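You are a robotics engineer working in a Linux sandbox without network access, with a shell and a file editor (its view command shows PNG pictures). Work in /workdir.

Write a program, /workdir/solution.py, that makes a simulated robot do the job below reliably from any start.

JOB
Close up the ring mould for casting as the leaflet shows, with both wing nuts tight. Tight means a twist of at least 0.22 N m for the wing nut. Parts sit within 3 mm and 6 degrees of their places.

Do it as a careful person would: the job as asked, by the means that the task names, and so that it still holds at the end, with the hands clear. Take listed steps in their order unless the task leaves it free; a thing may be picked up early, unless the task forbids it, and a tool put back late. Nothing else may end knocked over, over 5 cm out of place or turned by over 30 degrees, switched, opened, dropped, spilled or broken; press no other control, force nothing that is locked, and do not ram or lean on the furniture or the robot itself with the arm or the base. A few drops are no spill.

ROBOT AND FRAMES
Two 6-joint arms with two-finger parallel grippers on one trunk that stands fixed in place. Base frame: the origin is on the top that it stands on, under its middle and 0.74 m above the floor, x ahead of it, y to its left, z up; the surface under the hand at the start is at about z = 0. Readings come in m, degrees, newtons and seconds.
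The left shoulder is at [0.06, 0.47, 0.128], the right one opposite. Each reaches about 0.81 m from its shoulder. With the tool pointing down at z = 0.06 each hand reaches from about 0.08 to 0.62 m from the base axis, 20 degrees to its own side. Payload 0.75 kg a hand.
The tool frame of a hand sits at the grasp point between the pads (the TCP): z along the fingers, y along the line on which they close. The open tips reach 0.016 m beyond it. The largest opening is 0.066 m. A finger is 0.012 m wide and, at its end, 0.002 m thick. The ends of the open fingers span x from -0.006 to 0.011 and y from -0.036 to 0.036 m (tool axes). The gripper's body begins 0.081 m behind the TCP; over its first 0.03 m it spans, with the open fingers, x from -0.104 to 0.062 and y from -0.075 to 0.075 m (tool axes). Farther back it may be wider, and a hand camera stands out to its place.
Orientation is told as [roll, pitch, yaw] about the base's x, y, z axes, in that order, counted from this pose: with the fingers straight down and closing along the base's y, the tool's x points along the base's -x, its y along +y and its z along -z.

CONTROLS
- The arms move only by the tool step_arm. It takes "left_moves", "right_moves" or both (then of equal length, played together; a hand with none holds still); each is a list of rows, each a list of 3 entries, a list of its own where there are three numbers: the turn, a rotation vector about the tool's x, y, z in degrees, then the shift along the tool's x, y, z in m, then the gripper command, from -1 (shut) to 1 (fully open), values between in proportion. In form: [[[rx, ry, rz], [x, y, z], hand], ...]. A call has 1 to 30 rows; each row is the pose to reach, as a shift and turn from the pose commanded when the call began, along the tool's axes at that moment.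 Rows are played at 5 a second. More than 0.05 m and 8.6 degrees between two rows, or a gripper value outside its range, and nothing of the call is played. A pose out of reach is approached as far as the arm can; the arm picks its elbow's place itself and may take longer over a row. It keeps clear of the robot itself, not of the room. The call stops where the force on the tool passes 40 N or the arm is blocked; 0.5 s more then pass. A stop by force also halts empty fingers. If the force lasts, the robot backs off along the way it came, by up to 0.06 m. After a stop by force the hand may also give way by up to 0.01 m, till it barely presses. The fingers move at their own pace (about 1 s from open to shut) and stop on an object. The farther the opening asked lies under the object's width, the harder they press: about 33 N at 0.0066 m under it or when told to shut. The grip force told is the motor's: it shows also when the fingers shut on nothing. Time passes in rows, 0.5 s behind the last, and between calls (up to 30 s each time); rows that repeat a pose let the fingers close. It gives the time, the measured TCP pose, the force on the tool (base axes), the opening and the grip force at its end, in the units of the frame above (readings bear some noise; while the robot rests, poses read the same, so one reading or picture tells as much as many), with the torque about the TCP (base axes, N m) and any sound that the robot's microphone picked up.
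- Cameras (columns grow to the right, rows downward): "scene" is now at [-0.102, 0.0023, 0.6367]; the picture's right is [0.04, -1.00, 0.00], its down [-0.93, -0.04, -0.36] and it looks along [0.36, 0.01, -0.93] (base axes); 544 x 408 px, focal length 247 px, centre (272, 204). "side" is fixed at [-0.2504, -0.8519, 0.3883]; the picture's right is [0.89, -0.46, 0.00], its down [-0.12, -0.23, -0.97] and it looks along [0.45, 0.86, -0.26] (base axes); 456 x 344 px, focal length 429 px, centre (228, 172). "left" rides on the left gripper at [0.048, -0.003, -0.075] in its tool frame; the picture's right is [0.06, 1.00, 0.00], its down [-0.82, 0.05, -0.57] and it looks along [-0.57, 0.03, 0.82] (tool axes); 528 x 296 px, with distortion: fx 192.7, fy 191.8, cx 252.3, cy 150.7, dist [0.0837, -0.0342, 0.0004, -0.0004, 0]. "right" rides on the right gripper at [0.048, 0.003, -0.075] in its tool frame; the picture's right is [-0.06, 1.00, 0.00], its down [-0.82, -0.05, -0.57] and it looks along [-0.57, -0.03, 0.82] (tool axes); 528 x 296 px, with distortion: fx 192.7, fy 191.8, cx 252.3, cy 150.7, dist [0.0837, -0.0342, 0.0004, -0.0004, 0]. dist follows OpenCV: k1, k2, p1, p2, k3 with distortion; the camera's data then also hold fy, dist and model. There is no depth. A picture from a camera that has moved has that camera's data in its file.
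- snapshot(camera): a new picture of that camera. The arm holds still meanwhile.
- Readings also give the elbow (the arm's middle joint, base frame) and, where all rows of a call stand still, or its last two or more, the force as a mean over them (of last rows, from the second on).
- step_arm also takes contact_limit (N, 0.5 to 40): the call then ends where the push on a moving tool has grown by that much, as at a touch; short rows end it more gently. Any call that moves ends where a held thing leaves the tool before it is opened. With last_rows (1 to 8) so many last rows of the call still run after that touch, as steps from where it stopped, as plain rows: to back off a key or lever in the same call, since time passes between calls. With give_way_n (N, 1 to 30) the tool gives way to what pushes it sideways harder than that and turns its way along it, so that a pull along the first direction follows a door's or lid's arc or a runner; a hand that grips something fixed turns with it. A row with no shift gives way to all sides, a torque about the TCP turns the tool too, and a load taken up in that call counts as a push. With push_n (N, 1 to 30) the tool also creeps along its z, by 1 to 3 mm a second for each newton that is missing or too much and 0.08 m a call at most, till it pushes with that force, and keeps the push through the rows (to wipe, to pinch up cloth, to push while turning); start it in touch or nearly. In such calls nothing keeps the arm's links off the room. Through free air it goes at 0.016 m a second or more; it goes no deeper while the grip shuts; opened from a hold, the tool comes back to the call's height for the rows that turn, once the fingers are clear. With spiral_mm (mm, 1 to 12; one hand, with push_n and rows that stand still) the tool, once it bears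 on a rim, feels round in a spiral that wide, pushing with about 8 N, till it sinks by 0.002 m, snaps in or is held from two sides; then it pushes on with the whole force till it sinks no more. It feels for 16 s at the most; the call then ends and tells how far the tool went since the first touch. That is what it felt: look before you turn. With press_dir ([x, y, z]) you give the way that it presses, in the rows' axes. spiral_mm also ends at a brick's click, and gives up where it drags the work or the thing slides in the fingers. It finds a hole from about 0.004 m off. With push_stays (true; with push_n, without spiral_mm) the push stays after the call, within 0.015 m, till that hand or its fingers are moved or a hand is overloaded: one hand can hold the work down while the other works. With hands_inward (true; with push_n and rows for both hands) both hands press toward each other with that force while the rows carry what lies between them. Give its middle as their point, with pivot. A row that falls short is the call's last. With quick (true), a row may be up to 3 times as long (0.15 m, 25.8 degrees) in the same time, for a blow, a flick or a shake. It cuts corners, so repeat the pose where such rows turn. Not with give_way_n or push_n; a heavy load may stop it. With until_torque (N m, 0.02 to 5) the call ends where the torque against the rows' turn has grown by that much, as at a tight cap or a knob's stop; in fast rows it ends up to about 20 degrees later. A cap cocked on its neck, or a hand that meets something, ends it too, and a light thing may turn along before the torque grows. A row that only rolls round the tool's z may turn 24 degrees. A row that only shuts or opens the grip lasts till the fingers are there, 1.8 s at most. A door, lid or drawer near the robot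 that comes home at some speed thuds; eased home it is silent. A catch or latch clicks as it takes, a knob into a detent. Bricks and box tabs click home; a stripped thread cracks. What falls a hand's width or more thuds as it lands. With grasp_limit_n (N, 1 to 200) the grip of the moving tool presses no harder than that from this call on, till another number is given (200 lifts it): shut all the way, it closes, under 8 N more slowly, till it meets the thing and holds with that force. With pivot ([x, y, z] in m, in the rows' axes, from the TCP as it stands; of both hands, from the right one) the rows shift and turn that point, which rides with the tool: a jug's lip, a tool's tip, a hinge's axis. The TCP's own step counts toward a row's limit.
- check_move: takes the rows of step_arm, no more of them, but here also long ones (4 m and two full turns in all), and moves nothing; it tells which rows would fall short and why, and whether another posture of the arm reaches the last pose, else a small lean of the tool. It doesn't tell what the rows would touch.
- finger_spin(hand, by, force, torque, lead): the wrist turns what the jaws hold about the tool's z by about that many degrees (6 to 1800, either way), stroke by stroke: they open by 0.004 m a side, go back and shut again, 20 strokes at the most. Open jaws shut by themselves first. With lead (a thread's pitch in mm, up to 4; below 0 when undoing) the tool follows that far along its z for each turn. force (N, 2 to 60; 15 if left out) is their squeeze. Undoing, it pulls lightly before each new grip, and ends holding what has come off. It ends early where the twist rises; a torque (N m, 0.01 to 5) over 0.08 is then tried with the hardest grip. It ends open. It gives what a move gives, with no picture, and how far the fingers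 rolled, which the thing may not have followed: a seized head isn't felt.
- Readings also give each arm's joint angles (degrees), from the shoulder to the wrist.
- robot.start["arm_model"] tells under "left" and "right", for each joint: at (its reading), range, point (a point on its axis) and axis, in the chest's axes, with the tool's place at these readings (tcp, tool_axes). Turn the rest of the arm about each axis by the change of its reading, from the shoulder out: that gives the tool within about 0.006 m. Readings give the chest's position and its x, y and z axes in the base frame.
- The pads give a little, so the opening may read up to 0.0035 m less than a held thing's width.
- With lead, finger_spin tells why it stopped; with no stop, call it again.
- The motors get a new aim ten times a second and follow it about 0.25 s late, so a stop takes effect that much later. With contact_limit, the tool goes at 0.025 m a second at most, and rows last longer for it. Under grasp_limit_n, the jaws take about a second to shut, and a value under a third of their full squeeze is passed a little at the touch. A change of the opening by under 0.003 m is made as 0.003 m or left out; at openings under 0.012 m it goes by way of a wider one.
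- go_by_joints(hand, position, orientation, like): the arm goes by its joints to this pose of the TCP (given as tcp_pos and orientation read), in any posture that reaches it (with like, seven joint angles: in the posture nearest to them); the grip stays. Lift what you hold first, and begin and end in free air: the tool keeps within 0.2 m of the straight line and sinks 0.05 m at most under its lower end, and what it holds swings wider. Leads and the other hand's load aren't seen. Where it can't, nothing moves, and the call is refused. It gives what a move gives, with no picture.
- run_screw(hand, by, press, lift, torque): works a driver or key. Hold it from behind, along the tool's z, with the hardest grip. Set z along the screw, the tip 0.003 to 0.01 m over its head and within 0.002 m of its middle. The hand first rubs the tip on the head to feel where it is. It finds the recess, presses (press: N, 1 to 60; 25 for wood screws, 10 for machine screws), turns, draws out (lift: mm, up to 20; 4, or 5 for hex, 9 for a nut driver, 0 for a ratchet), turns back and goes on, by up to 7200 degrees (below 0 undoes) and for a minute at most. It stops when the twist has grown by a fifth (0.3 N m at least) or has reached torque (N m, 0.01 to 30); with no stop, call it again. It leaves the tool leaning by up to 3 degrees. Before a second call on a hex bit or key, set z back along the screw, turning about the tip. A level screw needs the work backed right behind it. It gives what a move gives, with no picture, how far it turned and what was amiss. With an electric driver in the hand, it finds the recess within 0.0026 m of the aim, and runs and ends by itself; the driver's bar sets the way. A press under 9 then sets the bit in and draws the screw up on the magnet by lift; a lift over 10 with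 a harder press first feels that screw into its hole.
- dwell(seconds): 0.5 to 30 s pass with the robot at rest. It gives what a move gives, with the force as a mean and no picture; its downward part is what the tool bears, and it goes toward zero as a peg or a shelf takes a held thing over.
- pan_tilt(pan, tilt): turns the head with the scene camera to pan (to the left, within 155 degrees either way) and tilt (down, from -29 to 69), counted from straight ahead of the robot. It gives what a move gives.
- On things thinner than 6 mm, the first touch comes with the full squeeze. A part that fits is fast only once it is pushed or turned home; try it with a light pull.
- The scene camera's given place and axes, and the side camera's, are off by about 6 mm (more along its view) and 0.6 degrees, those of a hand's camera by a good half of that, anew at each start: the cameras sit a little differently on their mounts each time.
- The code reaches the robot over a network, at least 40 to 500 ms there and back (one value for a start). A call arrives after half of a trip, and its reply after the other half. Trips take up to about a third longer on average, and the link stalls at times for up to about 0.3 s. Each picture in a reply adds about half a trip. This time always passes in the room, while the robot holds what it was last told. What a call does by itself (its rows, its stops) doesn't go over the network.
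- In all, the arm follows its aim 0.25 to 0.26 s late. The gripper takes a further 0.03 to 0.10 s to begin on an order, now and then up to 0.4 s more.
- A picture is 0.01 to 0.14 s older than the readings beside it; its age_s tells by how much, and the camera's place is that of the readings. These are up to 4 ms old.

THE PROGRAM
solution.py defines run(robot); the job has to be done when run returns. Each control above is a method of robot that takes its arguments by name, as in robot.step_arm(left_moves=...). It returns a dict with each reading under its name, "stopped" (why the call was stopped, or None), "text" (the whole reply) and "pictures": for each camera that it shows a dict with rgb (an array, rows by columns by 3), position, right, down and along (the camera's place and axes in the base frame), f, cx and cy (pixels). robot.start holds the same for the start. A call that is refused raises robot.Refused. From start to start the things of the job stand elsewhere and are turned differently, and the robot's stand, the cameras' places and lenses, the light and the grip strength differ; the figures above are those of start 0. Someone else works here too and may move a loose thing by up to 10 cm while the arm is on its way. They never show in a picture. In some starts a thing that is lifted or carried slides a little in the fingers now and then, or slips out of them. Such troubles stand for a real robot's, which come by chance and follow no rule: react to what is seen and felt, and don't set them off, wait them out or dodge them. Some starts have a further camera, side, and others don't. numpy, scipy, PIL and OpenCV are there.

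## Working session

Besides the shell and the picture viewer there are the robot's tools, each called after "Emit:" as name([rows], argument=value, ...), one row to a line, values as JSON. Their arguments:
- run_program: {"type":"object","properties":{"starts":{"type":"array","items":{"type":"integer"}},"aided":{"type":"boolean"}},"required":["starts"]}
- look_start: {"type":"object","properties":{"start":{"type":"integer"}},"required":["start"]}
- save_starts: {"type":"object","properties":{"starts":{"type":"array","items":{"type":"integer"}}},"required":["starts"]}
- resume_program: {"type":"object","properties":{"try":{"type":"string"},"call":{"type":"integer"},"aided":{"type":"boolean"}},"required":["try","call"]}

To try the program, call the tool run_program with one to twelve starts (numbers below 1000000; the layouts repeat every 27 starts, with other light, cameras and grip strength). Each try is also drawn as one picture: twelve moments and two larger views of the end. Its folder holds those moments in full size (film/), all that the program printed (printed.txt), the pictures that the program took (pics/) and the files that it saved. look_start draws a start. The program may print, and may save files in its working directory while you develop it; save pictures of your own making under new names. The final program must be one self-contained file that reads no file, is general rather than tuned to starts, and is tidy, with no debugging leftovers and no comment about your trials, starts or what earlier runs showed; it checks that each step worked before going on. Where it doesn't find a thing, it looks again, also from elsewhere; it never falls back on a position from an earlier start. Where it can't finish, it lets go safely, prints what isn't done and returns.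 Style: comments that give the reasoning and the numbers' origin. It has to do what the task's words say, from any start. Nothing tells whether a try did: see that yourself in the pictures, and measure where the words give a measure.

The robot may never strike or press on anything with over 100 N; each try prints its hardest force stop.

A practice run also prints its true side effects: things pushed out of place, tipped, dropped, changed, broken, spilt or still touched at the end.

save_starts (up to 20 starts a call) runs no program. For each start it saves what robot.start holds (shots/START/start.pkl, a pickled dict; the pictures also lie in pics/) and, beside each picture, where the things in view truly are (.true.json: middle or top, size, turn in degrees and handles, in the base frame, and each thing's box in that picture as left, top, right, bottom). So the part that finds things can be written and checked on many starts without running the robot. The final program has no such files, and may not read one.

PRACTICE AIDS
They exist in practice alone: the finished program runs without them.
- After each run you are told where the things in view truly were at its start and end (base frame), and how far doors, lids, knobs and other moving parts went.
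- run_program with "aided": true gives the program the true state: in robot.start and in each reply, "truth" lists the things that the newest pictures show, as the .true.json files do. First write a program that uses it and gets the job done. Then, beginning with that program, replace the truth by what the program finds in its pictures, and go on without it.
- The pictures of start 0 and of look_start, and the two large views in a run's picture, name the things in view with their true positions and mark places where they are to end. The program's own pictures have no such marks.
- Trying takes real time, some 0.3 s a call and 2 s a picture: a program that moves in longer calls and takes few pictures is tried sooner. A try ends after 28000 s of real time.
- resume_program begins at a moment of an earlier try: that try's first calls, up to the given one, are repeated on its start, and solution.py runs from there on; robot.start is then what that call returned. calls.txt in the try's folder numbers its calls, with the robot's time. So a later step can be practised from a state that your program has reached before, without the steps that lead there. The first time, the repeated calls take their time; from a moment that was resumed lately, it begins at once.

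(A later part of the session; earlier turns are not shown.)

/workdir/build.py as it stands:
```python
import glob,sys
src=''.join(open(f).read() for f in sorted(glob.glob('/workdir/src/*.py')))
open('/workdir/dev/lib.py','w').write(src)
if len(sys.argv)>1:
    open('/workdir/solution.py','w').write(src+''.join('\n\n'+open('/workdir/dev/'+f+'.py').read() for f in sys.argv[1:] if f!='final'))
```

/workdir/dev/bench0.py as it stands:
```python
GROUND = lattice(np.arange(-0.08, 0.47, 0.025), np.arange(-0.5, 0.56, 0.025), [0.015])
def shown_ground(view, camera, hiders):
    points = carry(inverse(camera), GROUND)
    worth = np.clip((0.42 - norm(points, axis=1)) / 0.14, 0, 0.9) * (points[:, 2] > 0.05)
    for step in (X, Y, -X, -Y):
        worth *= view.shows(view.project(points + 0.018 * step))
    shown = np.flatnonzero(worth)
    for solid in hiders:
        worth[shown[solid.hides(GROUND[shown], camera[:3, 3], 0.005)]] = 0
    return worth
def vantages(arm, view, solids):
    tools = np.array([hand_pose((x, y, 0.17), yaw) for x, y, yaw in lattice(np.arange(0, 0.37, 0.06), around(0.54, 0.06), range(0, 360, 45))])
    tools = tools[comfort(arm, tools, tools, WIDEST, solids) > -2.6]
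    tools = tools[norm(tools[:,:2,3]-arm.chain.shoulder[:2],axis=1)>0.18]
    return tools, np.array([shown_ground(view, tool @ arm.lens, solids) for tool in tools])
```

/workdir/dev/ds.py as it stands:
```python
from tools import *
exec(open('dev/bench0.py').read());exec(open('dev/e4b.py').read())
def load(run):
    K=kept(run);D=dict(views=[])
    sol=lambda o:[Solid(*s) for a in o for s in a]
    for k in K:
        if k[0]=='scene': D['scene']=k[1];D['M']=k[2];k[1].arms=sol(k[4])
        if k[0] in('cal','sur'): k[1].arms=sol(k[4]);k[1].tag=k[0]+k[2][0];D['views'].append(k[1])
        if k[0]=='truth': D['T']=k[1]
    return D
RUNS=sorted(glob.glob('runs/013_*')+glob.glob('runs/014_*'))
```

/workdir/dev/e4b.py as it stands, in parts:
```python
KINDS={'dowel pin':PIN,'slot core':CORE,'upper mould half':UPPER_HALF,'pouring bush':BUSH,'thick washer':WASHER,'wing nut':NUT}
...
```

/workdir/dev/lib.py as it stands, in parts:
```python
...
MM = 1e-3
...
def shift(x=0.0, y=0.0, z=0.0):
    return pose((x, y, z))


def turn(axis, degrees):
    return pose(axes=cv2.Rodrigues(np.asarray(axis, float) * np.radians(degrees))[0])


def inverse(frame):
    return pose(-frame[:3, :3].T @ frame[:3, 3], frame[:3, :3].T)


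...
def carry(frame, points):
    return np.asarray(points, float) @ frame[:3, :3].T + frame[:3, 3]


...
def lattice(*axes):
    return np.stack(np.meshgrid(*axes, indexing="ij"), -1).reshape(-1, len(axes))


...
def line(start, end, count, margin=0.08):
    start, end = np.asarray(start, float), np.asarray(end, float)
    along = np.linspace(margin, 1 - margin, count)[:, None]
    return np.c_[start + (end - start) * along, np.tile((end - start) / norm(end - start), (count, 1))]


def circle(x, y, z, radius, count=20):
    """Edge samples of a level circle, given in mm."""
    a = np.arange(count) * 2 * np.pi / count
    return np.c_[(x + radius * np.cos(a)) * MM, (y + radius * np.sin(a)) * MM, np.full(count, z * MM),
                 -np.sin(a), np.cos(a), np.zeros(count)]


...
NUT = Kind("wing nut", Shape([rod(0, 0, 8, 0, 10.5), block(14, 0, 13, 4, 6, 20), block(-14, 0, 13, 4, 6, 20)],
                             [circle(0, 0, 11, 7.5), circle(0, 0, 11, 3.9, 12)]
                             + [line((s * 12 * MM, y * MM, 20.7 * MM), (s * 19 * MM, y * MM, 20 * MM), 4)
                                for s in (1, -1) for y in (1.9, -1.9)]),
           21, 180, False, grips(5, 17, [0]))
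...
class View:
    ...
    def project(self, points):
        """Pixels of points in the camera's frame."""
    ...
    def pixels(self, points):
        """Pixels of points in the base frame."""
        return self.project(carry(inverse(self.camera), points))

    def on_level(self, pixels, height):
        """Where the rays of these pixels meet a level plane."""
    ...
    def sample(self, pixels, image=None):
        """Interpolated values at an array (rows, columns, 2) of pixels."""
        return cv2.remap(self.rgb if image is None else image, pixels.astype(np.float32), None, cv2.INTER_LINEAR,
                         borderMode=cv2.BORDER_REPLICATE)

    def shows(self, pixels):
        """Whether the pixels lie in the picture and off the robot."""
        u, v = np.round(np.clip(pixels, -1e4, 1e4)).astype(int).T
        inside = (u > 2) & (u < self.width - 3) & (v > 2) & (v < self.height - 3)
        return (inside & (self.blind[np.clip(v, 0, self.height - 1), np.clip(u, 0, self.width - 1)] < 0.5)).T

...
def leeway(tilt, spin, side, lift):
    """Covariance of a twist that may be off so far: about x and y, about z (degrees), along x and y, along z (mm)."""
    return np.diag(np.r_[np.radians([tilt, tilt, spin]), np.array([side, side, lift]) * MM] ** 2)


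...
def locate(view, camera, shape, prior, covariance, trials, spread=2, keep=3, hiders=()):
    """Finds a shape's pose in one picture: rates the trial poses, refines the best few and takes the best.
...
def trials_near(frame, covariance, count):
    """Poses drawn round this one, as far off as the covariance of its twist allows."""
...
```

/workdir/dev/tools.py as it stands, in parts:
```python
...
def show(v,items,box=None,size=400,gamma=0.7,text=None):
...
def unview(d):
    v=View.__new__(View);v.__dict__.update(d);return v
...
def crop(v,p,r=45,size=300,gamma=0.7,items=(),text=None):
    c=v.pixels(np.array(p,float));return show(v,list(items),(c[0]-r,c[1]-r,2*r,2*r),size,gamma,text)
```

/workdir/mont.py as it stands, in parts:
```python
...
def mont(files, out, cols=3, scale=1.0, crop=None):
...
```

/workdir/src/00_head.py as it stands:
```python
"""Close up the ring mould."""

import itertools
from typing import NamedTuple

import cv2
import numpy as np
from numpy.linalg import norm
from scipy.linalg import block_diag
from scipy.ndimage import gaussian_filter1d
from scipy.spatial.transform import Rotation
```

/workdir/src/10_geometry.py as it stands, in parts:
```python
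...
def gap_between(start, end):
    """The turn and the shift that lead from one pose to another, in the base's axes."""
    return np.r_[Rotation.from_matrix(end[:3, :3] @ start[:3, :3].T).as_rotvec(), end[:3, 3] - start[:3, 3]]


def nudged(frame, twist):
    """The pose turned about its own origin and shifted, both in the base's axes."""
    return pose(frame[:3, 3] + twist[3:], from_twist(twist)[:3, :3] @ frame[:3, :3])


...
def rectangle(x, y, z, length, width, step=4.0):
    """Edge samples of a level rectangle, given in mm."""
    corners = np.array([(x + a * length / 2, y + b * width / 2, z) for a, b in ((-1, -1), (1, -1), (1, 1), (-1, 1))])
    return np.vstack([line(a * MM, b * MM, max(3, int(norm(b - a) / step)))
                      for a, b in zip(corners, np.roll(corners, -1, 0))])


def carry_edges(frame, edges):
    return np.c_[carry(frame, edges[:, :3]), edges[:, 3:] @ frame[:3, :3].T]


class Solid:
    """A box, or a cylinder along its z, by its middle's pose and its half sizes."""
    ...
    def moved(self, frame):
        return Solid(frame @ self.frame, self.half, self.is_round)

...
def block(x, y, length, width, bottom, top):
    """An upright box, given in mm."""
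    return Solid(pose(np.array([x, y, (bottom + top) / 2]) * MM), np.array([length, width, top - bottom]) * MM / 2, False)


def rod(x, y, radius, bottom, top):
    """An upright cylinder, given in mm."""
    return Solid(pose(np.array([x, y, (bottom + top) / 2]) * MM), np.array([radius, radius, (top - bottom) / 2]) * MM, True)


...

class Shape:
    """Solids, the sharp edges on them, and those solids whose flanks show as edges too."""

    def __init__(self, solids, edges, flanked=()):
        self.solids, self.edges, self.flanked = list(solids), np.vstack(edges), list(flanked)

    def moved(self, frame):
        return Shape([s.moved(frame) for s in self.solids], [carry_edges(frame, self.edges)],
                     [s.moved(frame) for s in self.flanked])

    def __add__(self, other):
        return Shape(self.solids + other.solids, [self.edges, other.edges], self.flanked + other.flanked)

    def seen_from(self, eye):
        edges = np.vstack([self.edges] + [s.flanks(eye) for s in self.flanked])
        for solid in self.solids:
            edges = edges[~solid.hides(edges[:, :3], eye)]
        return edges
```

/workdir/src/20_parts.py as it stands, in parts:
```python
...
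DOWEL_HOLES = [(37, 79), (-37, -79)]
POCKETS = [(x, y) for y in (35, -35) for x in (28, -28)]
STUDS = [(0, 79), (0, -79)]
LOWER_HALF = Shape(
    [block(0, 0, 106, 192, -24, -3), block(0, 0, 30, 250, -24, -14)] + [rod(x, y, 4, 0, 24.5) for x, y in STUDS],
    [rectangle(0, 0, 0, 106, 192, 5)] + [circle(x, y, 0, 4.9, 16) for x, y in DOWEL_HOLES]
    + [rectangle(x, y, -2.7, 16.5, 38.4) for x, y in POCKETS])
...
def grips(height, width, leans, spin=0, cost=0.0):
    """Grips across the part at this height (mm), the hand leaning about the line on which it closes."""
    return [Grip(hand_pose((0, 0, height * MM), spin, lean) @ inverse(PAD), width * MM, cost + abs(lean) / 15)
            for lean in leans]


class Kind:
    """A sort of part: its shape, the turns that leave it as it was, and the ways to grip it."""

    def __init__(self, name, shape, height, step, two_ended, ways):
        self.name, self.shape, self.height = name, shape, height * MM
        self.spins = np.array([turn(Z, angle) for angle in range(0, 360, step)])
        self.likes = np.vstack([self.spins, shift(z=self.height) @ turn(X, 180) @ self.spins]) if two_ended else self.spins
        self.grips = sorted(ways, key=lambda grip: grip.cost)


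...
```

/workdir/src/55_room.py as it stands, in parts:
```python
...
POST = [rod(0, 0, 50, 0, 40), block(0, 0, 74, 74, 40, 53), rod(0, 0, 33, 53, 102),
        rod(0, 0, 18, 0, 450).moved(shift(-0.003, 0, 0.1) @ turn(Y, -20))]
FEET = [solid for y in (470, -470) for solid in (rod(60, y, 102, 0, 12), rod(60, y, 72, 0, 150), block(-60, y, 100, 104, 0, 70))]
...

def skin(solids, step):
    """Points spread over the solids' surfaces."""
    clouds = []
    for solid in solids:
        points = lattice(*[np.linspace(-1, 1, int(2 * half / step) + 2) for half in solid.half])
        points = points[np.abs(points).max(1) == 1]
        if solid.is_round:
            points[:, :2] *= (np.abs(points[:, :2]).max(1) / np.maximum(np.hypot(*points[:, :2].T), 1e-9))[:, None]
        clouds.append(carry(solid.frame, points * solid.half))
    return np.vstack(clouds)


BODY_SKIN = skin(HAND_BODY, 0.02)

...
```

View /workdir/v/a.png

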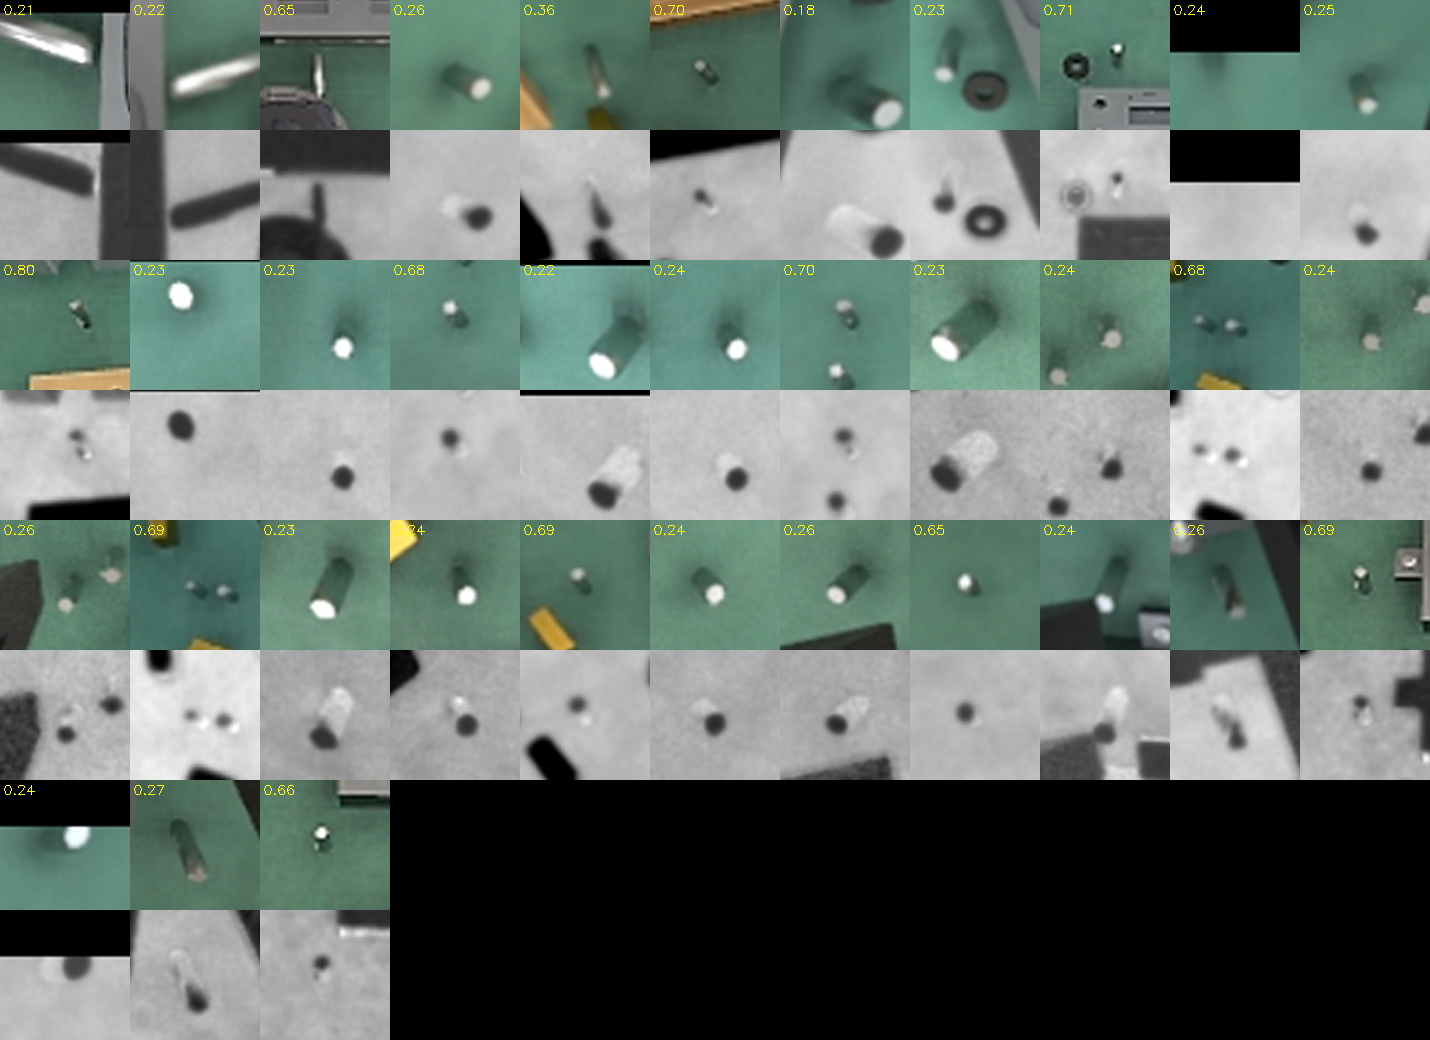

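```bash
cd /workdir; cat > dev/t23.py <<'E'
from ds import *
ims=[]
for name,n in(('wing nut',22),('thick washer',11),('pouring bush',11),('slot core',11)):
  row=[]
  for run in RUNS:
    D=load(run)
    for t in D['T']:
        if t['name']!=name: continue
        c=np.array(t['centre']);vs=sorted([v for v in D['views'] if v.shows(v.pixels(c)+lattice([-14,14],[-14,14])).all()],key=lambda v:norm(v.camera[:3,3]-c))
        for v in vs[:2]:
            r=30
            a=crop(v,c,r,130,1.0,text='%.2f'%norm(v.camera[:3,3]-c))
            s=cv2.GaussianBlur(v.rgb,(0,0),0.6);g=(s[...,1]-s[...,0])/(s[...,1]+s[...,0]+10)
            w=unview(v.__dict__);w.rgb=np.clip(g[...,None]*[1,1,1]*800+50,0,255)
            row.append(np.vstack([a,crop(w,c,r,130,1.0)]))
  ims+=[row[i] for i in np.linspace(0,len(row)-1,n).astype(int)]
mont(ims,'v/a.png',11)
E
python3 dev/t23.py
```

```text
(no output)
```

View /workdir/v/a.png

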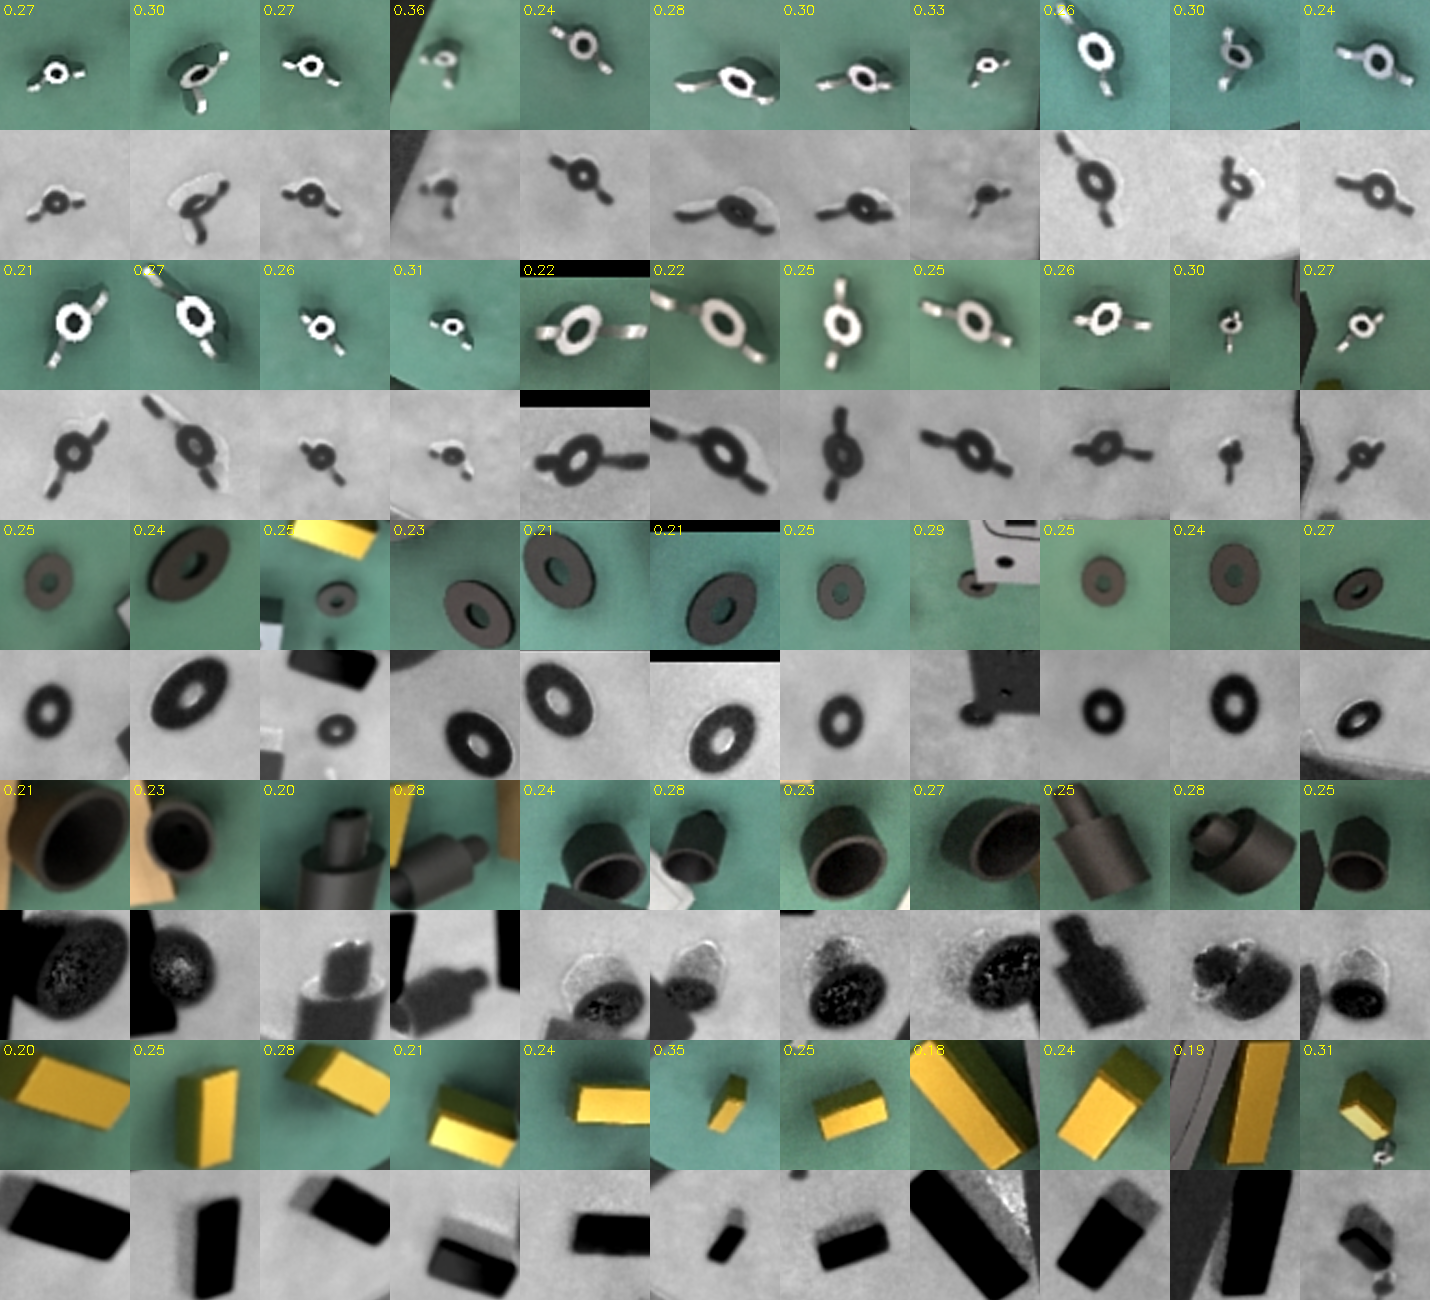

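```bash
cd /workdir; cat > dev/t24.py <<'E'
from ds import *
ims=[]
L=[]
for run in RUNS:
    D=load(run)
    for t in D['T']:
        if t['name']!='wing nut': continue
        c=np.array(t['centre'])
        for v in D['views']:
            if v.shows(v.pixels(c)+lattice([-20,20],[-20,20])).all():
                d=v.camera[:3,3]-c;f=turn(Z,t['yaw'])
                L.append((abs(d@f[:3,1])/norm(d)**2,v,t))
L.sort(key=lambda x:-x[0])
for _,v,t in L[:8]:
    fr=shift(*t['centre'][:2])@turn(Z,t['yaw']);c=leeway(.01,1,3,.3)
    f=locate(v,v.camera,NUT.shape,fr,c,trials_near(fr,c,500)).frame
    # rectify on the wings' plane, camera side
    s=np.sign(carry(inverse(f),v.camera[:3,3])[1])
    g=lattice(np.arange(28,-6,-0.125),np.arange(-25,25,0.125));P=np.c_[g[:,1],np.full(len(g),1.9*s),g[:,0]]*MM
    im=v.sample(v.pixels(carry(f,P)).reshape(272,400,2));im=(255*(im[...,::-1]/255)**0.6).astype(np.uint8).copy()
    for x in range(-20,21,5):
        for z in range(0,26,5): cv2.circle(im,((x+25)*8,(28-z)*8),1,(0,0,255),-1)
    ims.append(im)
for run in RUNS[:4]:
    D=load(run);v=D['scene'];t=[t for t in D['T'] if t['name']=='mould leaflet'][0];c=t['centre']
    f=shift(c[0],c[1],0)@turn(Z,t['yaw']+90)@shift(-0.092)@turn(Y,28)
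    e=np.vstack([line([-0.005,a[0],a[1]],[-0.005,b[0],b[1]],20) for a,b in(((-.21,0),(.21,0)),((-.21,.297),(.21,.297)),((-.21,0),(-.21,.297)),((.21,0),(.21,.297)))])
    uv=v.pixels(carry(f,e[:,:3]));ims.append(show(v,[(uv,(0,0,255))],(uv[:,0].min()-25,0,250,170),400))
mont(ims,'v/a.png',4)
E
python3 dev/t24.py
```

```text
(no output)
```

View /workdir/v/a.png

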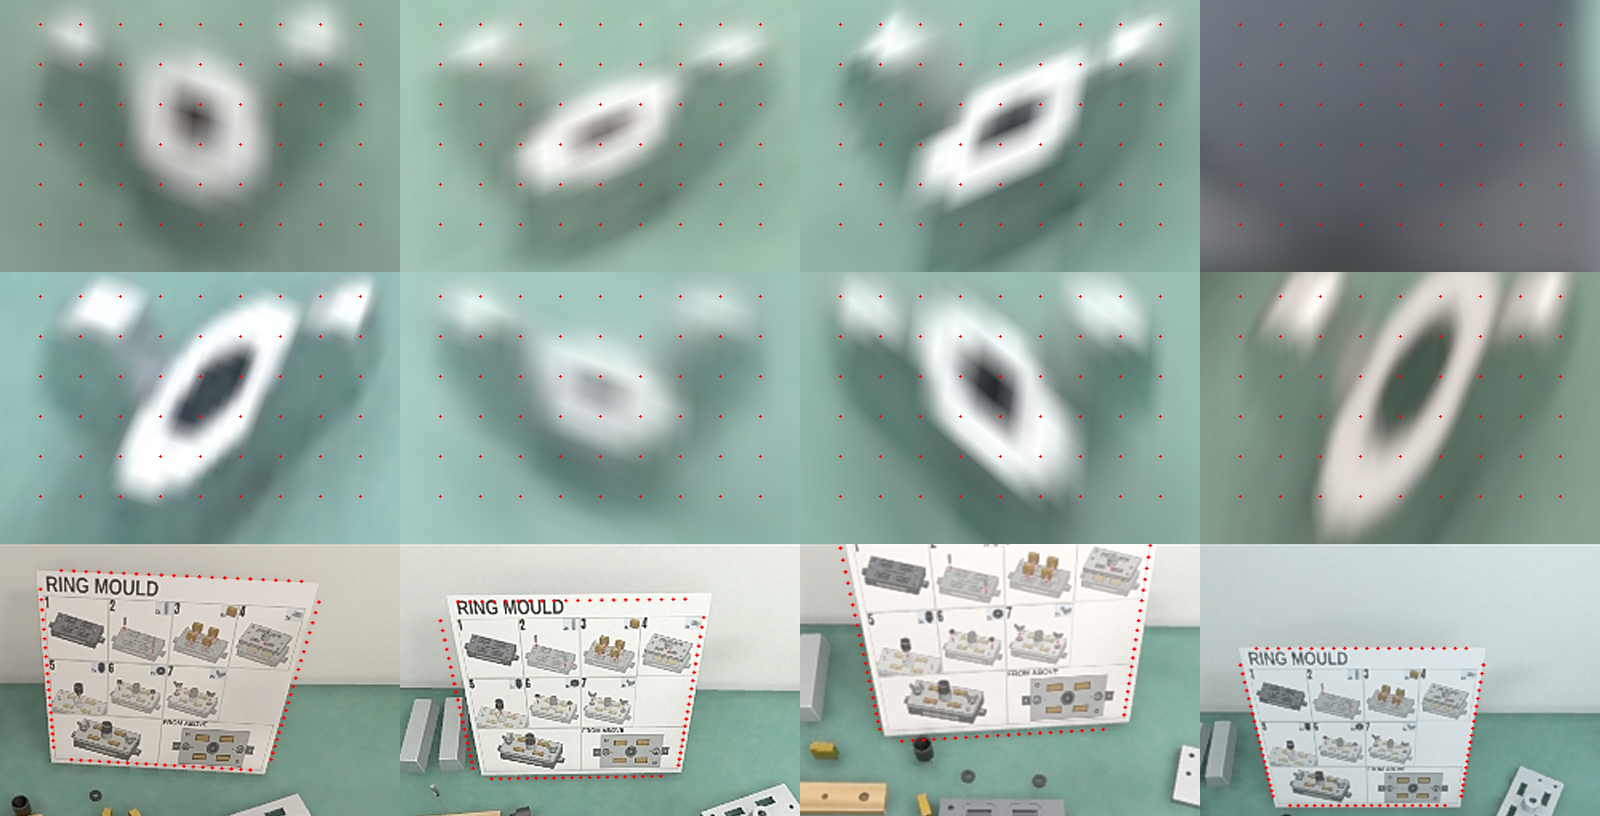

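```bash
cd /workdir; python3 - <<'E'
s=open('src/55_room.py').read()
i=s.index('def skin(');j=s.index('BODY_SKIN =')
skin=s[i:j]
open('src/55_room.py','w').write(s[:i].rstrip('\n')+'\n'+s[j:] if False else s[:i]+s[j:])
g=open('src/10_geometry.py').read()
g=g.replace('class Shape:\n',skin+'class Shape:\n')
open('src/10_geometry.py','w').write(g)
h=open('src/00_head.py').read()
h=h.replace('from scipy.ndimage import gaussian_filter1d','from scipy.ndimage import distance_transform_edt, gaussian_filter1d')
open('src/00_head.py','w').write(h)

s=open('src/20_parts.py').read()
i=s.index('class Kind:')
s=s[:i]+'''class Rest:
    """A way in which a thing lies on the table, and how it then looks.

    Flanks of metal mirror the mat; only what faces up shows its own colour. So `face` holds points
    on the thing as seen from above, and `surround` points just beside it and in its bore.
    """

    def __init__(self, shape, frame, period, bore):
        self.frame = frame
        solids = [solid.moved(frame) for solid in shape.solids]
        self.size = 2 * np.abs(skin(solids, 0.01)[:, :2]).max()
        cell = max(0.5 * MM, self.size / 90)
        points = skin(solids, 0.6 * cell)
        middle = int(self.size / 2 / cell) + 12
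        tops = np.zeros((2 * middle + 1,) * 2)
        np.maximum.at(tops, tuple((np.round(points[:, :2] / cell).astype(int) + middle).T), points[:, 2] + 1e-6)
        spots = lattice(*[(np.arange(len(tops)) - middle) * cell] * 2)
        covered = (tops > 0) & (norm(spots, axis=1) >= bore * MM).reshape(tops.shape)
        outside, nearest = distance_transform_edt(~covered, return_indices=True)
        spots = np.c_[spots, tops[tuple(nearest)].ravel()]
        draw = np.random.default_rng(0).permutation
        self.face = draw(spots[distance_transform_edt(covered).ravel() > 2.2])[:90]
        self.surround = draw(spots[((outside > 2.5) & (outside < 7)).ravel()])[:90]
        self.step = 4 * cell  # of the search
        self.yaws = np.arange(0, period, 12) if period else [0]


def tipped(axis, middle, height):
    """The pose of a part that has fallen over about this axis, by its middle's height before and after (mm)."""
    return shift(z=height * MM) @ turn(axis, 90) @ shift(z=-middle * MM)


class Kind:
    """A sort of thing: its shape and looks, the turns that leave it as it was, and the ways to grip it."""

    def __init__(self, name, count, tone, shape, height, period, two_ended=False, bore=0, fallen=(), ways=()):
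        self.name, self.count, self.tone, self.shape, self.height = name, count, tone, shape, height * MM
        self.is_round = period == 0
        self.spins = np.array([turn(Z, angle) for angle in range(0, 360, period or 15)])
        self.likes = np.vstack([self.spins, shift(z=self.height) @ turn(X, 180) @ self.spins]) if two_ended else self.spins
        self.rests = [Rest(shape, np.eye(4), period, bore)]
        self.rests += [Rest(shape, frame, 180 if two_ended else 360, 0) for frame in fallen]
        self.grips = sorted(ways, key=lambda grip: grip.cost)


LEANS = (0, -15, 15, -25, 25, -33, 33, -40, 40, -48, 48, -55, 55)
PIN = Kind("dowel pin", 2, "light",
           Shape([rod(0, 0, 5, 0.5, 31.5)], [circle(0, 0, z, 3.5, 12) for z in (0, 32)], [rod(0, 0, 5, 2, 30)]),
           32, 0, two_ended=True, fallen=[tipped(Y, 16, 5)], ways=grips(18, 10, LEANS))
CORE = Kind("slot core", 4, "warm",
            Shape([block(0, 0, 15, 37, 0.5, 28.5)], [rectangle(0, 0, z, 13.3, 35.2, 3) for z in (0, 29)],
                  [block(0, 0, 16, 38, 2, 27)]),
            29, 180, two_ended=True, fallen=[tipped(Y, 14.5, 8), tipped(X, 14.5, 19)],
            ways=grips(18, 16, LEANS, 90) + grips(18, 38, LEANS, 0, 1.5))
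UPPER_HALF = Kind("upper half", 1, "light", Shape(
    [block(0, 0, 106, 192, 0, 13), rod(0, 0, 18, 0, 34)],
    [rectangle(0, 0, 13, 106, 192, 5), circle(0, 0, 34, 18), circle(0, 0, 34, 8.4)]
    + [circle(x, y, 13, 5.25, 12) for x, y in DOWEL_HOLES] + [circle(x, y, 13, 4.5, 12) for x, y in STUDS]
    + [rectangle(x, y, 13, 16.8, 38.8) for x, y in POCKETS]),
    34, 180, ways=[grip for spin in (90, 0, 45, 135) for grip in grips(19, 36, [0], spin, abs(spin - 90) / 90)])
BUSH = Kind("pouring bush", 1, "dark",
            Shape([rod(0, 0, 16, 13, 40), rod(0, 0, 8, 0, 13)],
                  [circle(0, 0, 40, 16, 24), circle(0, 0, 40, 13.3, 24), circle(0, 0, 13, 16, 24), circle(0, 0, 0, 8, 12)],
                  [rod(0, 0, 16, 14, 40), rod(0, 0, 8, 0, 12)]),
            40, 0, fallen=[tipped(Y, 20, 16)], ways=grips(26, 32, LEANS))
WASHER = Kind("washer", 2, "dark",
              Shape([rod(0, 0, 12, 0, 5)], [circle(0, 0, z, r, n) for z in (0, 5) for r, n in ((12.1, 24), (4.5, 12))]),
              5, 0, two_ended=True, bore=5, ways=grips(3, 24, LEANS))
# Each wing is a round lobe on a web; the upper rim of the lobe shines.
WINGS = [shift(side * 14.2 * MM, 0, 14.7 * MM) @ turn(X, 90) for side in (1, -1)]
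NUT = Kind("wing nut", 2, "light",
           Shape([rod(0, 0, 8, 0, 11), block(0, 0, 26, 3.8, 5, 11)] + [rod(0, 0, 6.3, -1.9, 1.9).moved(w) for w in WINGS],
                 [circle(0, 0, 11, 7.5), circle(0, 0, 11, 3.9, 12)]
                 + [carry_edges(w, circle(0, 0, z, 6.3, 24)[3:10]) for w in WINGS for z in (-1.9, 1.9)]),
           21, 180, bore=3.5, ways=grips(5, 17, [0]))

# What has to stay where it is. The leaflet leans back on its stand.
HOLDER = Kind("dowel holder", 1, "warm", Shape([block(0, 0, 50, 170, 0, 16)], [rectangle(0, 0, 16, 50, 170)]), 16, 180)
INGOT = Kind("ingot", 2, "light", Shape([block(0, 0, 46, 176, 0, 32)], [rectangle(0, 0, 32, 38, 166)]), 32, 180)
SHEET = shift(-0.072) @ turn(Y, -62) @ shift(0.149)
LEAFLET = Kind("leaflet", 1, "light",
               Shape([block(0, 0, 298, 420, -6, 0).moved(SHEET)], [carry_edges(SHEET, rectangle(0, 0, 0, 298, 420, 12))]),
               265, 360)


class Thing:
    """Something that has been seen, and where."""

    def __init__(self, kind, frame, mark=1.0):
        self.kind, self.frame, self.mark = kind, frame, mark

    @property
    def solids(self):
        return [solid.moved(self.frame) for solid in self.kind.shape.solids]

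    @property
    def middle(self):
        return carry(self.frame, Z * self.kind.height / 2)
'''
open('src/20_parts.py','w').write(s)
E
cat > src/60_finding.py <<'E'


# ---------------------------------------------------------------- finding things on the mat

AREA = np.array([[-0.1, -0.56], [0.62, 0.6]])  # the part of the table in front of the robot


def tones(view):
    """For each pixel, how far (0 to 1) it is dark metal, light metal, or brass or wood, and not the green mat."""
    red, green, blue = cv2.GaussianBlur(view.rgb, (0, 0), 0.6).transpose(2, 0, 1)
    greenness = (green - red) / (green + red + 10)  # about 0.2 on the mat, in shadow too, and 0 on metal
    is_mat = (greenness > 0.12) & (green > 50) & (view.blind < 0.5)
    mat, bright = (np.median(greenness[is_mat]), np.median(green[is_mat])) if is_mat.sum() > 500 else (0.2, 130)
    metal = np.clip(1.6 - 2.2 * greenness / mat, 0, 1)
    light = np.clip((red / bright - 0.68) / 0.15, 0, 1)
    warm = np.clip(((red - blue) / (red + blue + 10) - 0.14) / 0.08, 0, 1)
    return {"dark": metal * (1 - light), "light": metal * light * (1 - warm), "warm": metal * light * warm}


def cover(view, solids, grow):
    """The pixels that these solids cover when they are grown by so much."""
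    mask = np.zeros((view.height, view.width), np.uint8)
    for solid in solids:
        grown = Solid(inverse(view.camera) @ solid.frame, solid.half + grow, solid.is_round)
        points = skin([grown], max(grown.half.min() / 2, grown.half.max() / 8))
        pixels = view.project(points[points[:, 2] > 0.02])
        if len(pixels):
            cv2.fillConvexPoly(mask, cv2.convexHull(np.round(pixels).astype(np.int32)), 1)
    return mask > 0


def likeness(view, tone, rest, frames, probes=90):
    """How much more of the tone the thing's face shows than its surround, and how much of the face is in view.

    `tone` is NaN where the picture can't tell. The frames lie on the table.
    """
    frames = inverse(view.camera) @ frames
    means, shares = [], []
    for points in (rest.face[:probes], rest.surround[:probes]):
        pixels = view.project(points @ frames[:, :3, :3].transpose(0, 2, 1) + frames[:, None, :3, 3])
        values = tone[np.clip(np.round(pixels[..., 1]), 0, view.height - 1).astype(int),
                      np.clip(np.round(pixels[..., 0]), 0, view.width - 1).astype(int)]
        shares.append(np.isfinite(values).mean(1))
        means.append(np.nan_to_num(values).mean(1) / np.maximum(shares[-1], 0.3))
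    return means[0] - means[1], np.minimum(shares[0], shares[1] + 0.3)


def sharpened(view, tone, rest, frame):
    """The best pose near this one, and its likeness."""
    for scale in (1.5, 0.6):
        side = scale * rest.step / MM
        trials = trials_near(frame, leeway(0, 4 * scale * (len(rest.yaws) > 1), side, 0), 150)
        marks, shares = likeness(view, tone, rest, trials)
        marks -= 0.3 * (1 - shares)
        best = np.argsort(-marks)[:5]
        frame = nudged(frame, np.mean([gap_between(frame, trial) for trial in trials[best]], 0))
    return frame, marks.max()


def candidates(view, tone, kind, rest, reach):
    """Things of this kind that seem to lie so in the picture."""
    seeds = view.on_level(np.argwhere(np.nan_to_num(tone) > 0.5)[:, ::-1], rest.face[0, 2])
    seeds = seeds[((seeds[:, :2] > AREA[0]) & (seeds[:, :2] < AREA[1])).all(1)
                  & (norm(seeds - view.camera[:3, 3], axis=1) < reach)]
    seeds = np.unique(np.round(seeds[:, :2] / rest.step), axis=0) * rest.step
    if not len(seeds):
        return []
    turned = np.array([turn(Z, yaw) @ shift(*-rest.face[0, :2]) for yaw in rest.yaws])
    frames = np.repeat(turned[None], len(seeds), 0)
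    frames[:, :, :2, 3] += seeds[:, None]
    frames = frames.reshape(-1, 4, 4)
    for probes, least in ((6, 0.3), (20, 0.35), (90, 0.4)):  # a few probes rule out most poses
        marks, shares = likeness(view, tone, rest, frames, probes)
        likely = (marks > least) & (shares > 0.65)
        frames, marks = frames[likely], marks[likely]
    found = []
    while len(frames) and len(found) < kind.count + 3:
        best = frames[marks.argmax()]
        frame, mark = sharpened(view, tone, rest, best)
        found.append(Thing(kind, frame @ rest.frame, mark))
        apart = norm(frames[:, :2, 3] - best[:2, 3], axis=1) > rest.size / 2
        frames, marks = frames[apart], marks[apart]
    return found


def find_things(view, kinds, hiders, reach):
    """The things of these kinds that the picture shows. Each claims its pixels, the large ones first."""
    maps = tones(view)
    hidden = cover(view, hiders, 3 * MM) | (view.blind > 0.5)
    hidden[[0, -1]] = hidden[:, [0, -1]] = True
    things = []
    for kind in kinds:
        tone = np.where(hidden, np.nan, maps[kind.tone])
        found = [thing for rest in kind.rests for thing in candidates(view, tone, kind, rest, reach)]
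        for thing in sorted(found, key=lambda thing: -thing.mark):
            u, v = np.round(view.pixels(thing.middle)).astype(int)
            if thing.mark > 0.5 and not cover(view, [s for t in things if t.kind is kind for s in t.solids], 4 * MM)[np.clip(v, 0, view.height - 1), np.clip(u, 0, view.width - 1)]:
                things.append(thing)
                hidden |= cover(view, thing.solids, 1 * MM) & (thing.mark > 0.62)
    return things
E
python3 build.py; cat > dev/t25.py <<'E'
from ds import *
import time
NM=dict(KINDS);NM.update({'dowel holder':HOLDER,'aluminium ingot':INGOT,'mould leaflet':LEAFLET})
def match(D,th):
    c=[(norm((np.array(t['centre'])-th.middle)[:2]),t) for t in D['T'] if NM.get(t['name']) is th.kind]
    d,t=min(c,key=lambda x:x[0]) if c else (9,None)
    return d,t
def desc(D,th):
    d,t=match(D,th);up=abs(th.frame[2,2])>0.9
    ok=d<(0.012 if th.kind.height<0.1 else 0.04) and up==(t['tilt']<45)
    return ('' if ok else 'FALSE')+'%s%s %.2f d%.0f'%(th.kind.name.split()[-1],'' if up else '(L)',th.mark,d*1e3)
if __name__=='__main__':
  for run in RUNS[:int(sys.argv[1])]:
    D=load(run);v=D['scene'];fixed=POST+FEET+[s.moved(D['M']) for s in LOWER_HALF.solids]
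    t0=time.time();S=find_things(v,[LEAFLET,UPPER_HALF,HOLDER,INGOT,CORE,BUSH,NUT,WASHER,PIN],fixed+v.arms,2)
    print(run,'%.1fs'%(time.time()-t0),[desc(D,t) for t in S])
    big=[s for t in S if t.kind in(LEAFLET,UPPER_HALF,HOLDER,INGOT) and t.mark>0.5 for s in t.solids]
    for v in D['views']:
        t0=time.time();S=find_things(v,[CORE,BUSH,NUT,WASHER,PIN],fixed+v.arms+big,0.38)
        print('  ',v.tag,'%.1fs'%(time.time()-t0),', '.join(desc(D,t) for t in S))
E
python3 dev/t25.py 2
```

```text
runs/013_start34 2.2s ['FALSEleaflet 0.71 d529', 'FALSEleaflet 0.56 d594', 'FALSEleaflet 0.52 d345', 'FALSEhalf 0.92 d14', 'FALSEhalf 0.70 d429', 'FALSEhalf 0.57 d651', 'holder 0.99 d11', 'FALSEingot 0.95 d16', 'FALSEingot 0.56 d507', 'FALSEingot 0.53 d573', 'core 0.97 d10', 'core 0.95 d8', 'core 0.93 d8', 'core 0.90 d10', 'FALSEcore(L) 0.81 d201', 'FALSEcore(L) 0.78 d229', 'FALSEcore(L) 0.68 d160', 'FALSEbush(L) 0.79 d13', 'FALSEbush(L) 0.78 d225', 'FALSEbush(L) 0.50 d210', 'nut 0.71 d10', 'washer 0.63 d9', 'pin 0.83 d8', 'FALSEpin 0.73 d171', 'FALSEpin(L) 0.67 d332', 'FALSEpin 0.67 d11', 'FALSEpin 0.65 d152', 'FALSEpin(L) 0.63 d339', 'FALSEpin 0.59 d165', 'FALSEpin(L) 0.58 d318']
   calr 0.3s FALSEcore(L) 0.93 d228, FALSEcore(L) 0.88 d202, FALSEbush(L) 0.58 d503, nut 0.85 d8, nut 0.76 d8, FALSEpin 0.64 d32, FALSEpin 0.52 d378
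   calr 0.6s core 0.99 d9, FALSEcore(L) 0.96 d8, FALSEcore(L) 0.81 d187, FALSEbush 0.62 d314, FALSEbush(L) 0.59 d133, FALSEbush(L) 0.56 d210, washer 0.95 d8, washer 0.81 d9, FALSEwasher 0.57 d122, FALSEpin(L) 0.84 d345, FALSEpin(L) 0.68 d343, FALSEpin(L) 0.55 d301, FALSEpin(L) 0.54 d301
   calr 0.4s core 0.99 d9, core 0.96 d9, FALSEbush(L) 0.62 d257, FALSEbush(L) 0.61 d209, washer 0.95 d9, FALSEpin(L) 0.68 d357, FALSEpin(L) 0.57 d304, FALSEpin(L) 0.55 d298, FALSEpin(L) 0.51 d362
   calr 0.3s FALSEcore(L) 0.84 d17, FALSEbush(L) 0.65 d199, FALSEbush(L) 0.64 d9, washer 0.72 d7, FALSEpin(L) 0.58 d298, FALSEpin 0.52 d270, FALSEpin(L) 0.51 d297
   call 0.3s core 0.78 d10, FALSEcore(L) 0.78 d10, FALSEbush(L) 0.85 d6, washer 0.72 d9
   call 0.6s core 1.00 d9, core 1.00 d10, FALSEcore(L) 0.82 d186, FALSEcore(L) 0.78 d222, FALSEcore 0.64 d163, bush 0.76 d8, FALSEbush 0.72 d373, FALSEbush(L) 0.60 d240, washer 0.73 d11, FALSEpin(L) 0.83 d340, FALSEpin(L) 0.55 d299, FALSEpin(L) 0.54 d298, FALSEpin(L) 0.51 d295
   call 0.3s core 0.93 d9, bush 0.68 d7, washer 0.66 d8, pin 0.78 d8, FALSEpin(L) 0.58 d295, FALSEpin(L) 0.54 d297
   call 0.3s core 1.00 d9, washer 0.94 d10, FALSEpin(L) 0.64 d300, FALSEpin(L) 0.54 d300, FALSEpin 0.52 d270, FALSEpin(L) 0.52 d295, FALSEpin(L) 0.51 d362
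   surr 0.1s FALSEbush 0.79 d248
   surr 0.0s 
   surr 0.0s 
   surr 0.0s 
   surl 0.4s core 1.00 d8, FALSEnut 0.57 d703, FALSEpin(L) 0.73 d324, FALSEpin(L) 0.54 d287
   surl 0.3s core 0.97 d7, core 0.96 d7, pin 0.78 d8, FALSEpin(L) 0.65 d301
   surl 0.2s core 0.98 d8, FALSEbush(L) 0.59 d15, pin 0.97 d8
   surl 0.2s core 1.00 d8, core 1.00 d8
   surl 0.6s core 0.76 d10, core 0.73 d9, FALSEcore 0.66 d185, FALSEcore(L) 0.56 d158, FALSEcore(L) 0.55 d166, bush 0.83 d7, FALSEbush(L) 0.62 d261, washer 0.71 d10, FALSEpin(L) 0.63 d452, FALSEpin(L) 0.56 d302, FALSEpin 0.51 d420, FALSEpin(L) 0.50 d297
   surl 0.3s core 0.94 d10, core 0.92 d10, washer 0.92 d9, FALSEpin 0.58 d134
runs/014_start31 2.0s ['FALSEleaflet 0.72 d569', 'half 0.92 d8', 'FALSEhalf 0.71 d545', 'FALSEhalf 0.53 d263', 'FALSEhalf 0.50 d701', 'FALSEholder 0.99 d14', 'FALSEingot 0.92 d19', 'FALSEingot 0.60 d421', 'FALSEingot 0.50 d149', 'FALSEcore 0.96 d13', 'FALSEcore 0.95 d14', 'FALSEcore 0.95 d14', 'FALSEcore 0.92 d17', 'FALSEcore(L) 0.74 d266', 'FALSEcore(L) 0.73 d300', 'FALSEcore 0.53 d246', 'FALSEbush(L) 0.79 d20', 'FALSEbush(L) 0.68 d187', 'FALSEbush(L) 0.64 d292', 'FALSEbush 0.54 d222', 'FALSEbush 0.51 d353', 'nut 0.81 d10', 'nut 0.76 d8', 'FALSEnut 0.69 d140', 'FALSEnut 0.66 d100', 'FALSEwasher 0.61 d386', 'washer 0.58 d11', 'FALSEpin(L) 0.72 d175', 'FALSEpin 0.71 d13', 'FALSEpin 0.70 d17', 'FALSEpin(L) 0.61 d349', 'FALSEpin(L) 0.60 d245', 'FALSEpin 0.59 d236', 'FALSEpin(L) 0.57 d245', 'FALSEpin(L) 0.56 d186']
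   calr 0.2s FALSEbush(L) 0.62 d444, nut 0.65 d11, FALSEpin 0.74 d16
   calr 0.5s FALSEcore 0.99 d14, FALSEcore(L) 0.87 d273, FALSEbush 0.60 d221, FALSEwasher 0.55 d213, FALSEpin 0.86 d12, FALSEpin(L) 0.64 d204, FALSEpin 0.59 d149, FALSEpin(L) 0.55 d131, FALSEpin(L) 0.53 d152
   calr 0.4s FALSEbush(L) 0.56 d230, nut 0.83 d10, FALSEnut 0.55 d90, washer 0.97 d11, FALSEpin 0.87 d13, FALSEpin(L) 0.83 d257, FALSEpin(L) 0.59 d135, FALSEpin(L) 0.54 d133, FALSEpin(L) 0.52 d131, FALSEpin 0.51 d196
   calr 0.3s FALSEcore 0.85 d16, FALSEcore 0.78 d16, FALSEbush(L) 0.71 d34, FALSEbush(L) 0.55 d373, FALSEwasher 0.79 d13, FALSEpin 0.55 d266
   call 0.7s FALSEcore 1.00 d13, FALSEcore 1.00 d12, FALSEcore(L) 0.77 d216, FALSEcore(L) 0.72 d178, FALSEcore(L) 0.59 d192, FALSEcore(L) 0.54 d32, FALSEbush(L) 0.96 d12, FALSEbush(L) 0.67 d226, washer 0.85 d11, FALSEpin 0.89 d13, FALSEpin(L) 0.75 d175, FALSEpin(L) 0.64 d145, FALSEpin 0.63 d153, FALSEpin(L) 0.53 d136
   call 0.4s FALSEcore 1.00 d13, FALSEcore(L) 0.91 d280, FALSEbush(L) 0.81 d23, washer 0.78 d12, FALSEwasher 0.52 d216, FALSEpin 0.86 d13, FALSEpin(L) 0.55 d132, FALSEpin(L) 0.54 d133, FALSEpin 0.50 d281
   call 0.3s FALSEcore 0.89 d15, FALSEcore 0.79 d14, FALSEbush(L) 0.70 d30, washer 0.91 d12, FALSEwasher 0.81 d13, FALSEpin 0.84 d13
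   call 0.2s FALSEnut 0.60 d445, washer 0.92 d12, FALSEpin 0.87 d13, FALSEpin 0.66 d353, FALSEpin(L) 0.64 d132, FALSEpin 0.56 d101, FALSEpin(L) 0.56 d132
   surr 0.1s nut 0.79 d8
   surr 0.1s nut 0.87 d10
   surr 0.4s FALSEbush(L) 0.56 d131, nut 0.88 d10, washer 0.92 d11
   surr 0.2s nut 0.76 d9, washer 0.94 d11
   surl 0.3s FALSEcore(L) 0.52 d5, FALSEpin 0.89 d14, FALSEpin(L) 0.68 d128, FALSEpin(L) 0.68 d279
   surl 0.4s FALSEcore 0.94 d13, FALSEpin 0.56 d102
   surl 0.2s core 0.99 d12, FALSEcore(L) 0.54 d183, FALSEpin 0.90 d14, FALSEpin(L) 0.88 d238, FALSEpin(L) 0.77 d128, FALSEpin(L) 0.73 d146, FALSEpin(L) 0.61 d145
   surl 0.4s core 1.00 d12, FALSEcore 0.99 d12
   surl 0.3s core 1.00 d11, core 0.89 d11, bush(L) 0.73 d8, FALSEnut 0.62 d124
   surl 0.3s FALSEcore 0.96 d13, FALSEcore(L) 0.86 d12, FALSEbush(L) 0.64 d284, FALSEbush 0.50 d98, washer 0.80 d10
```

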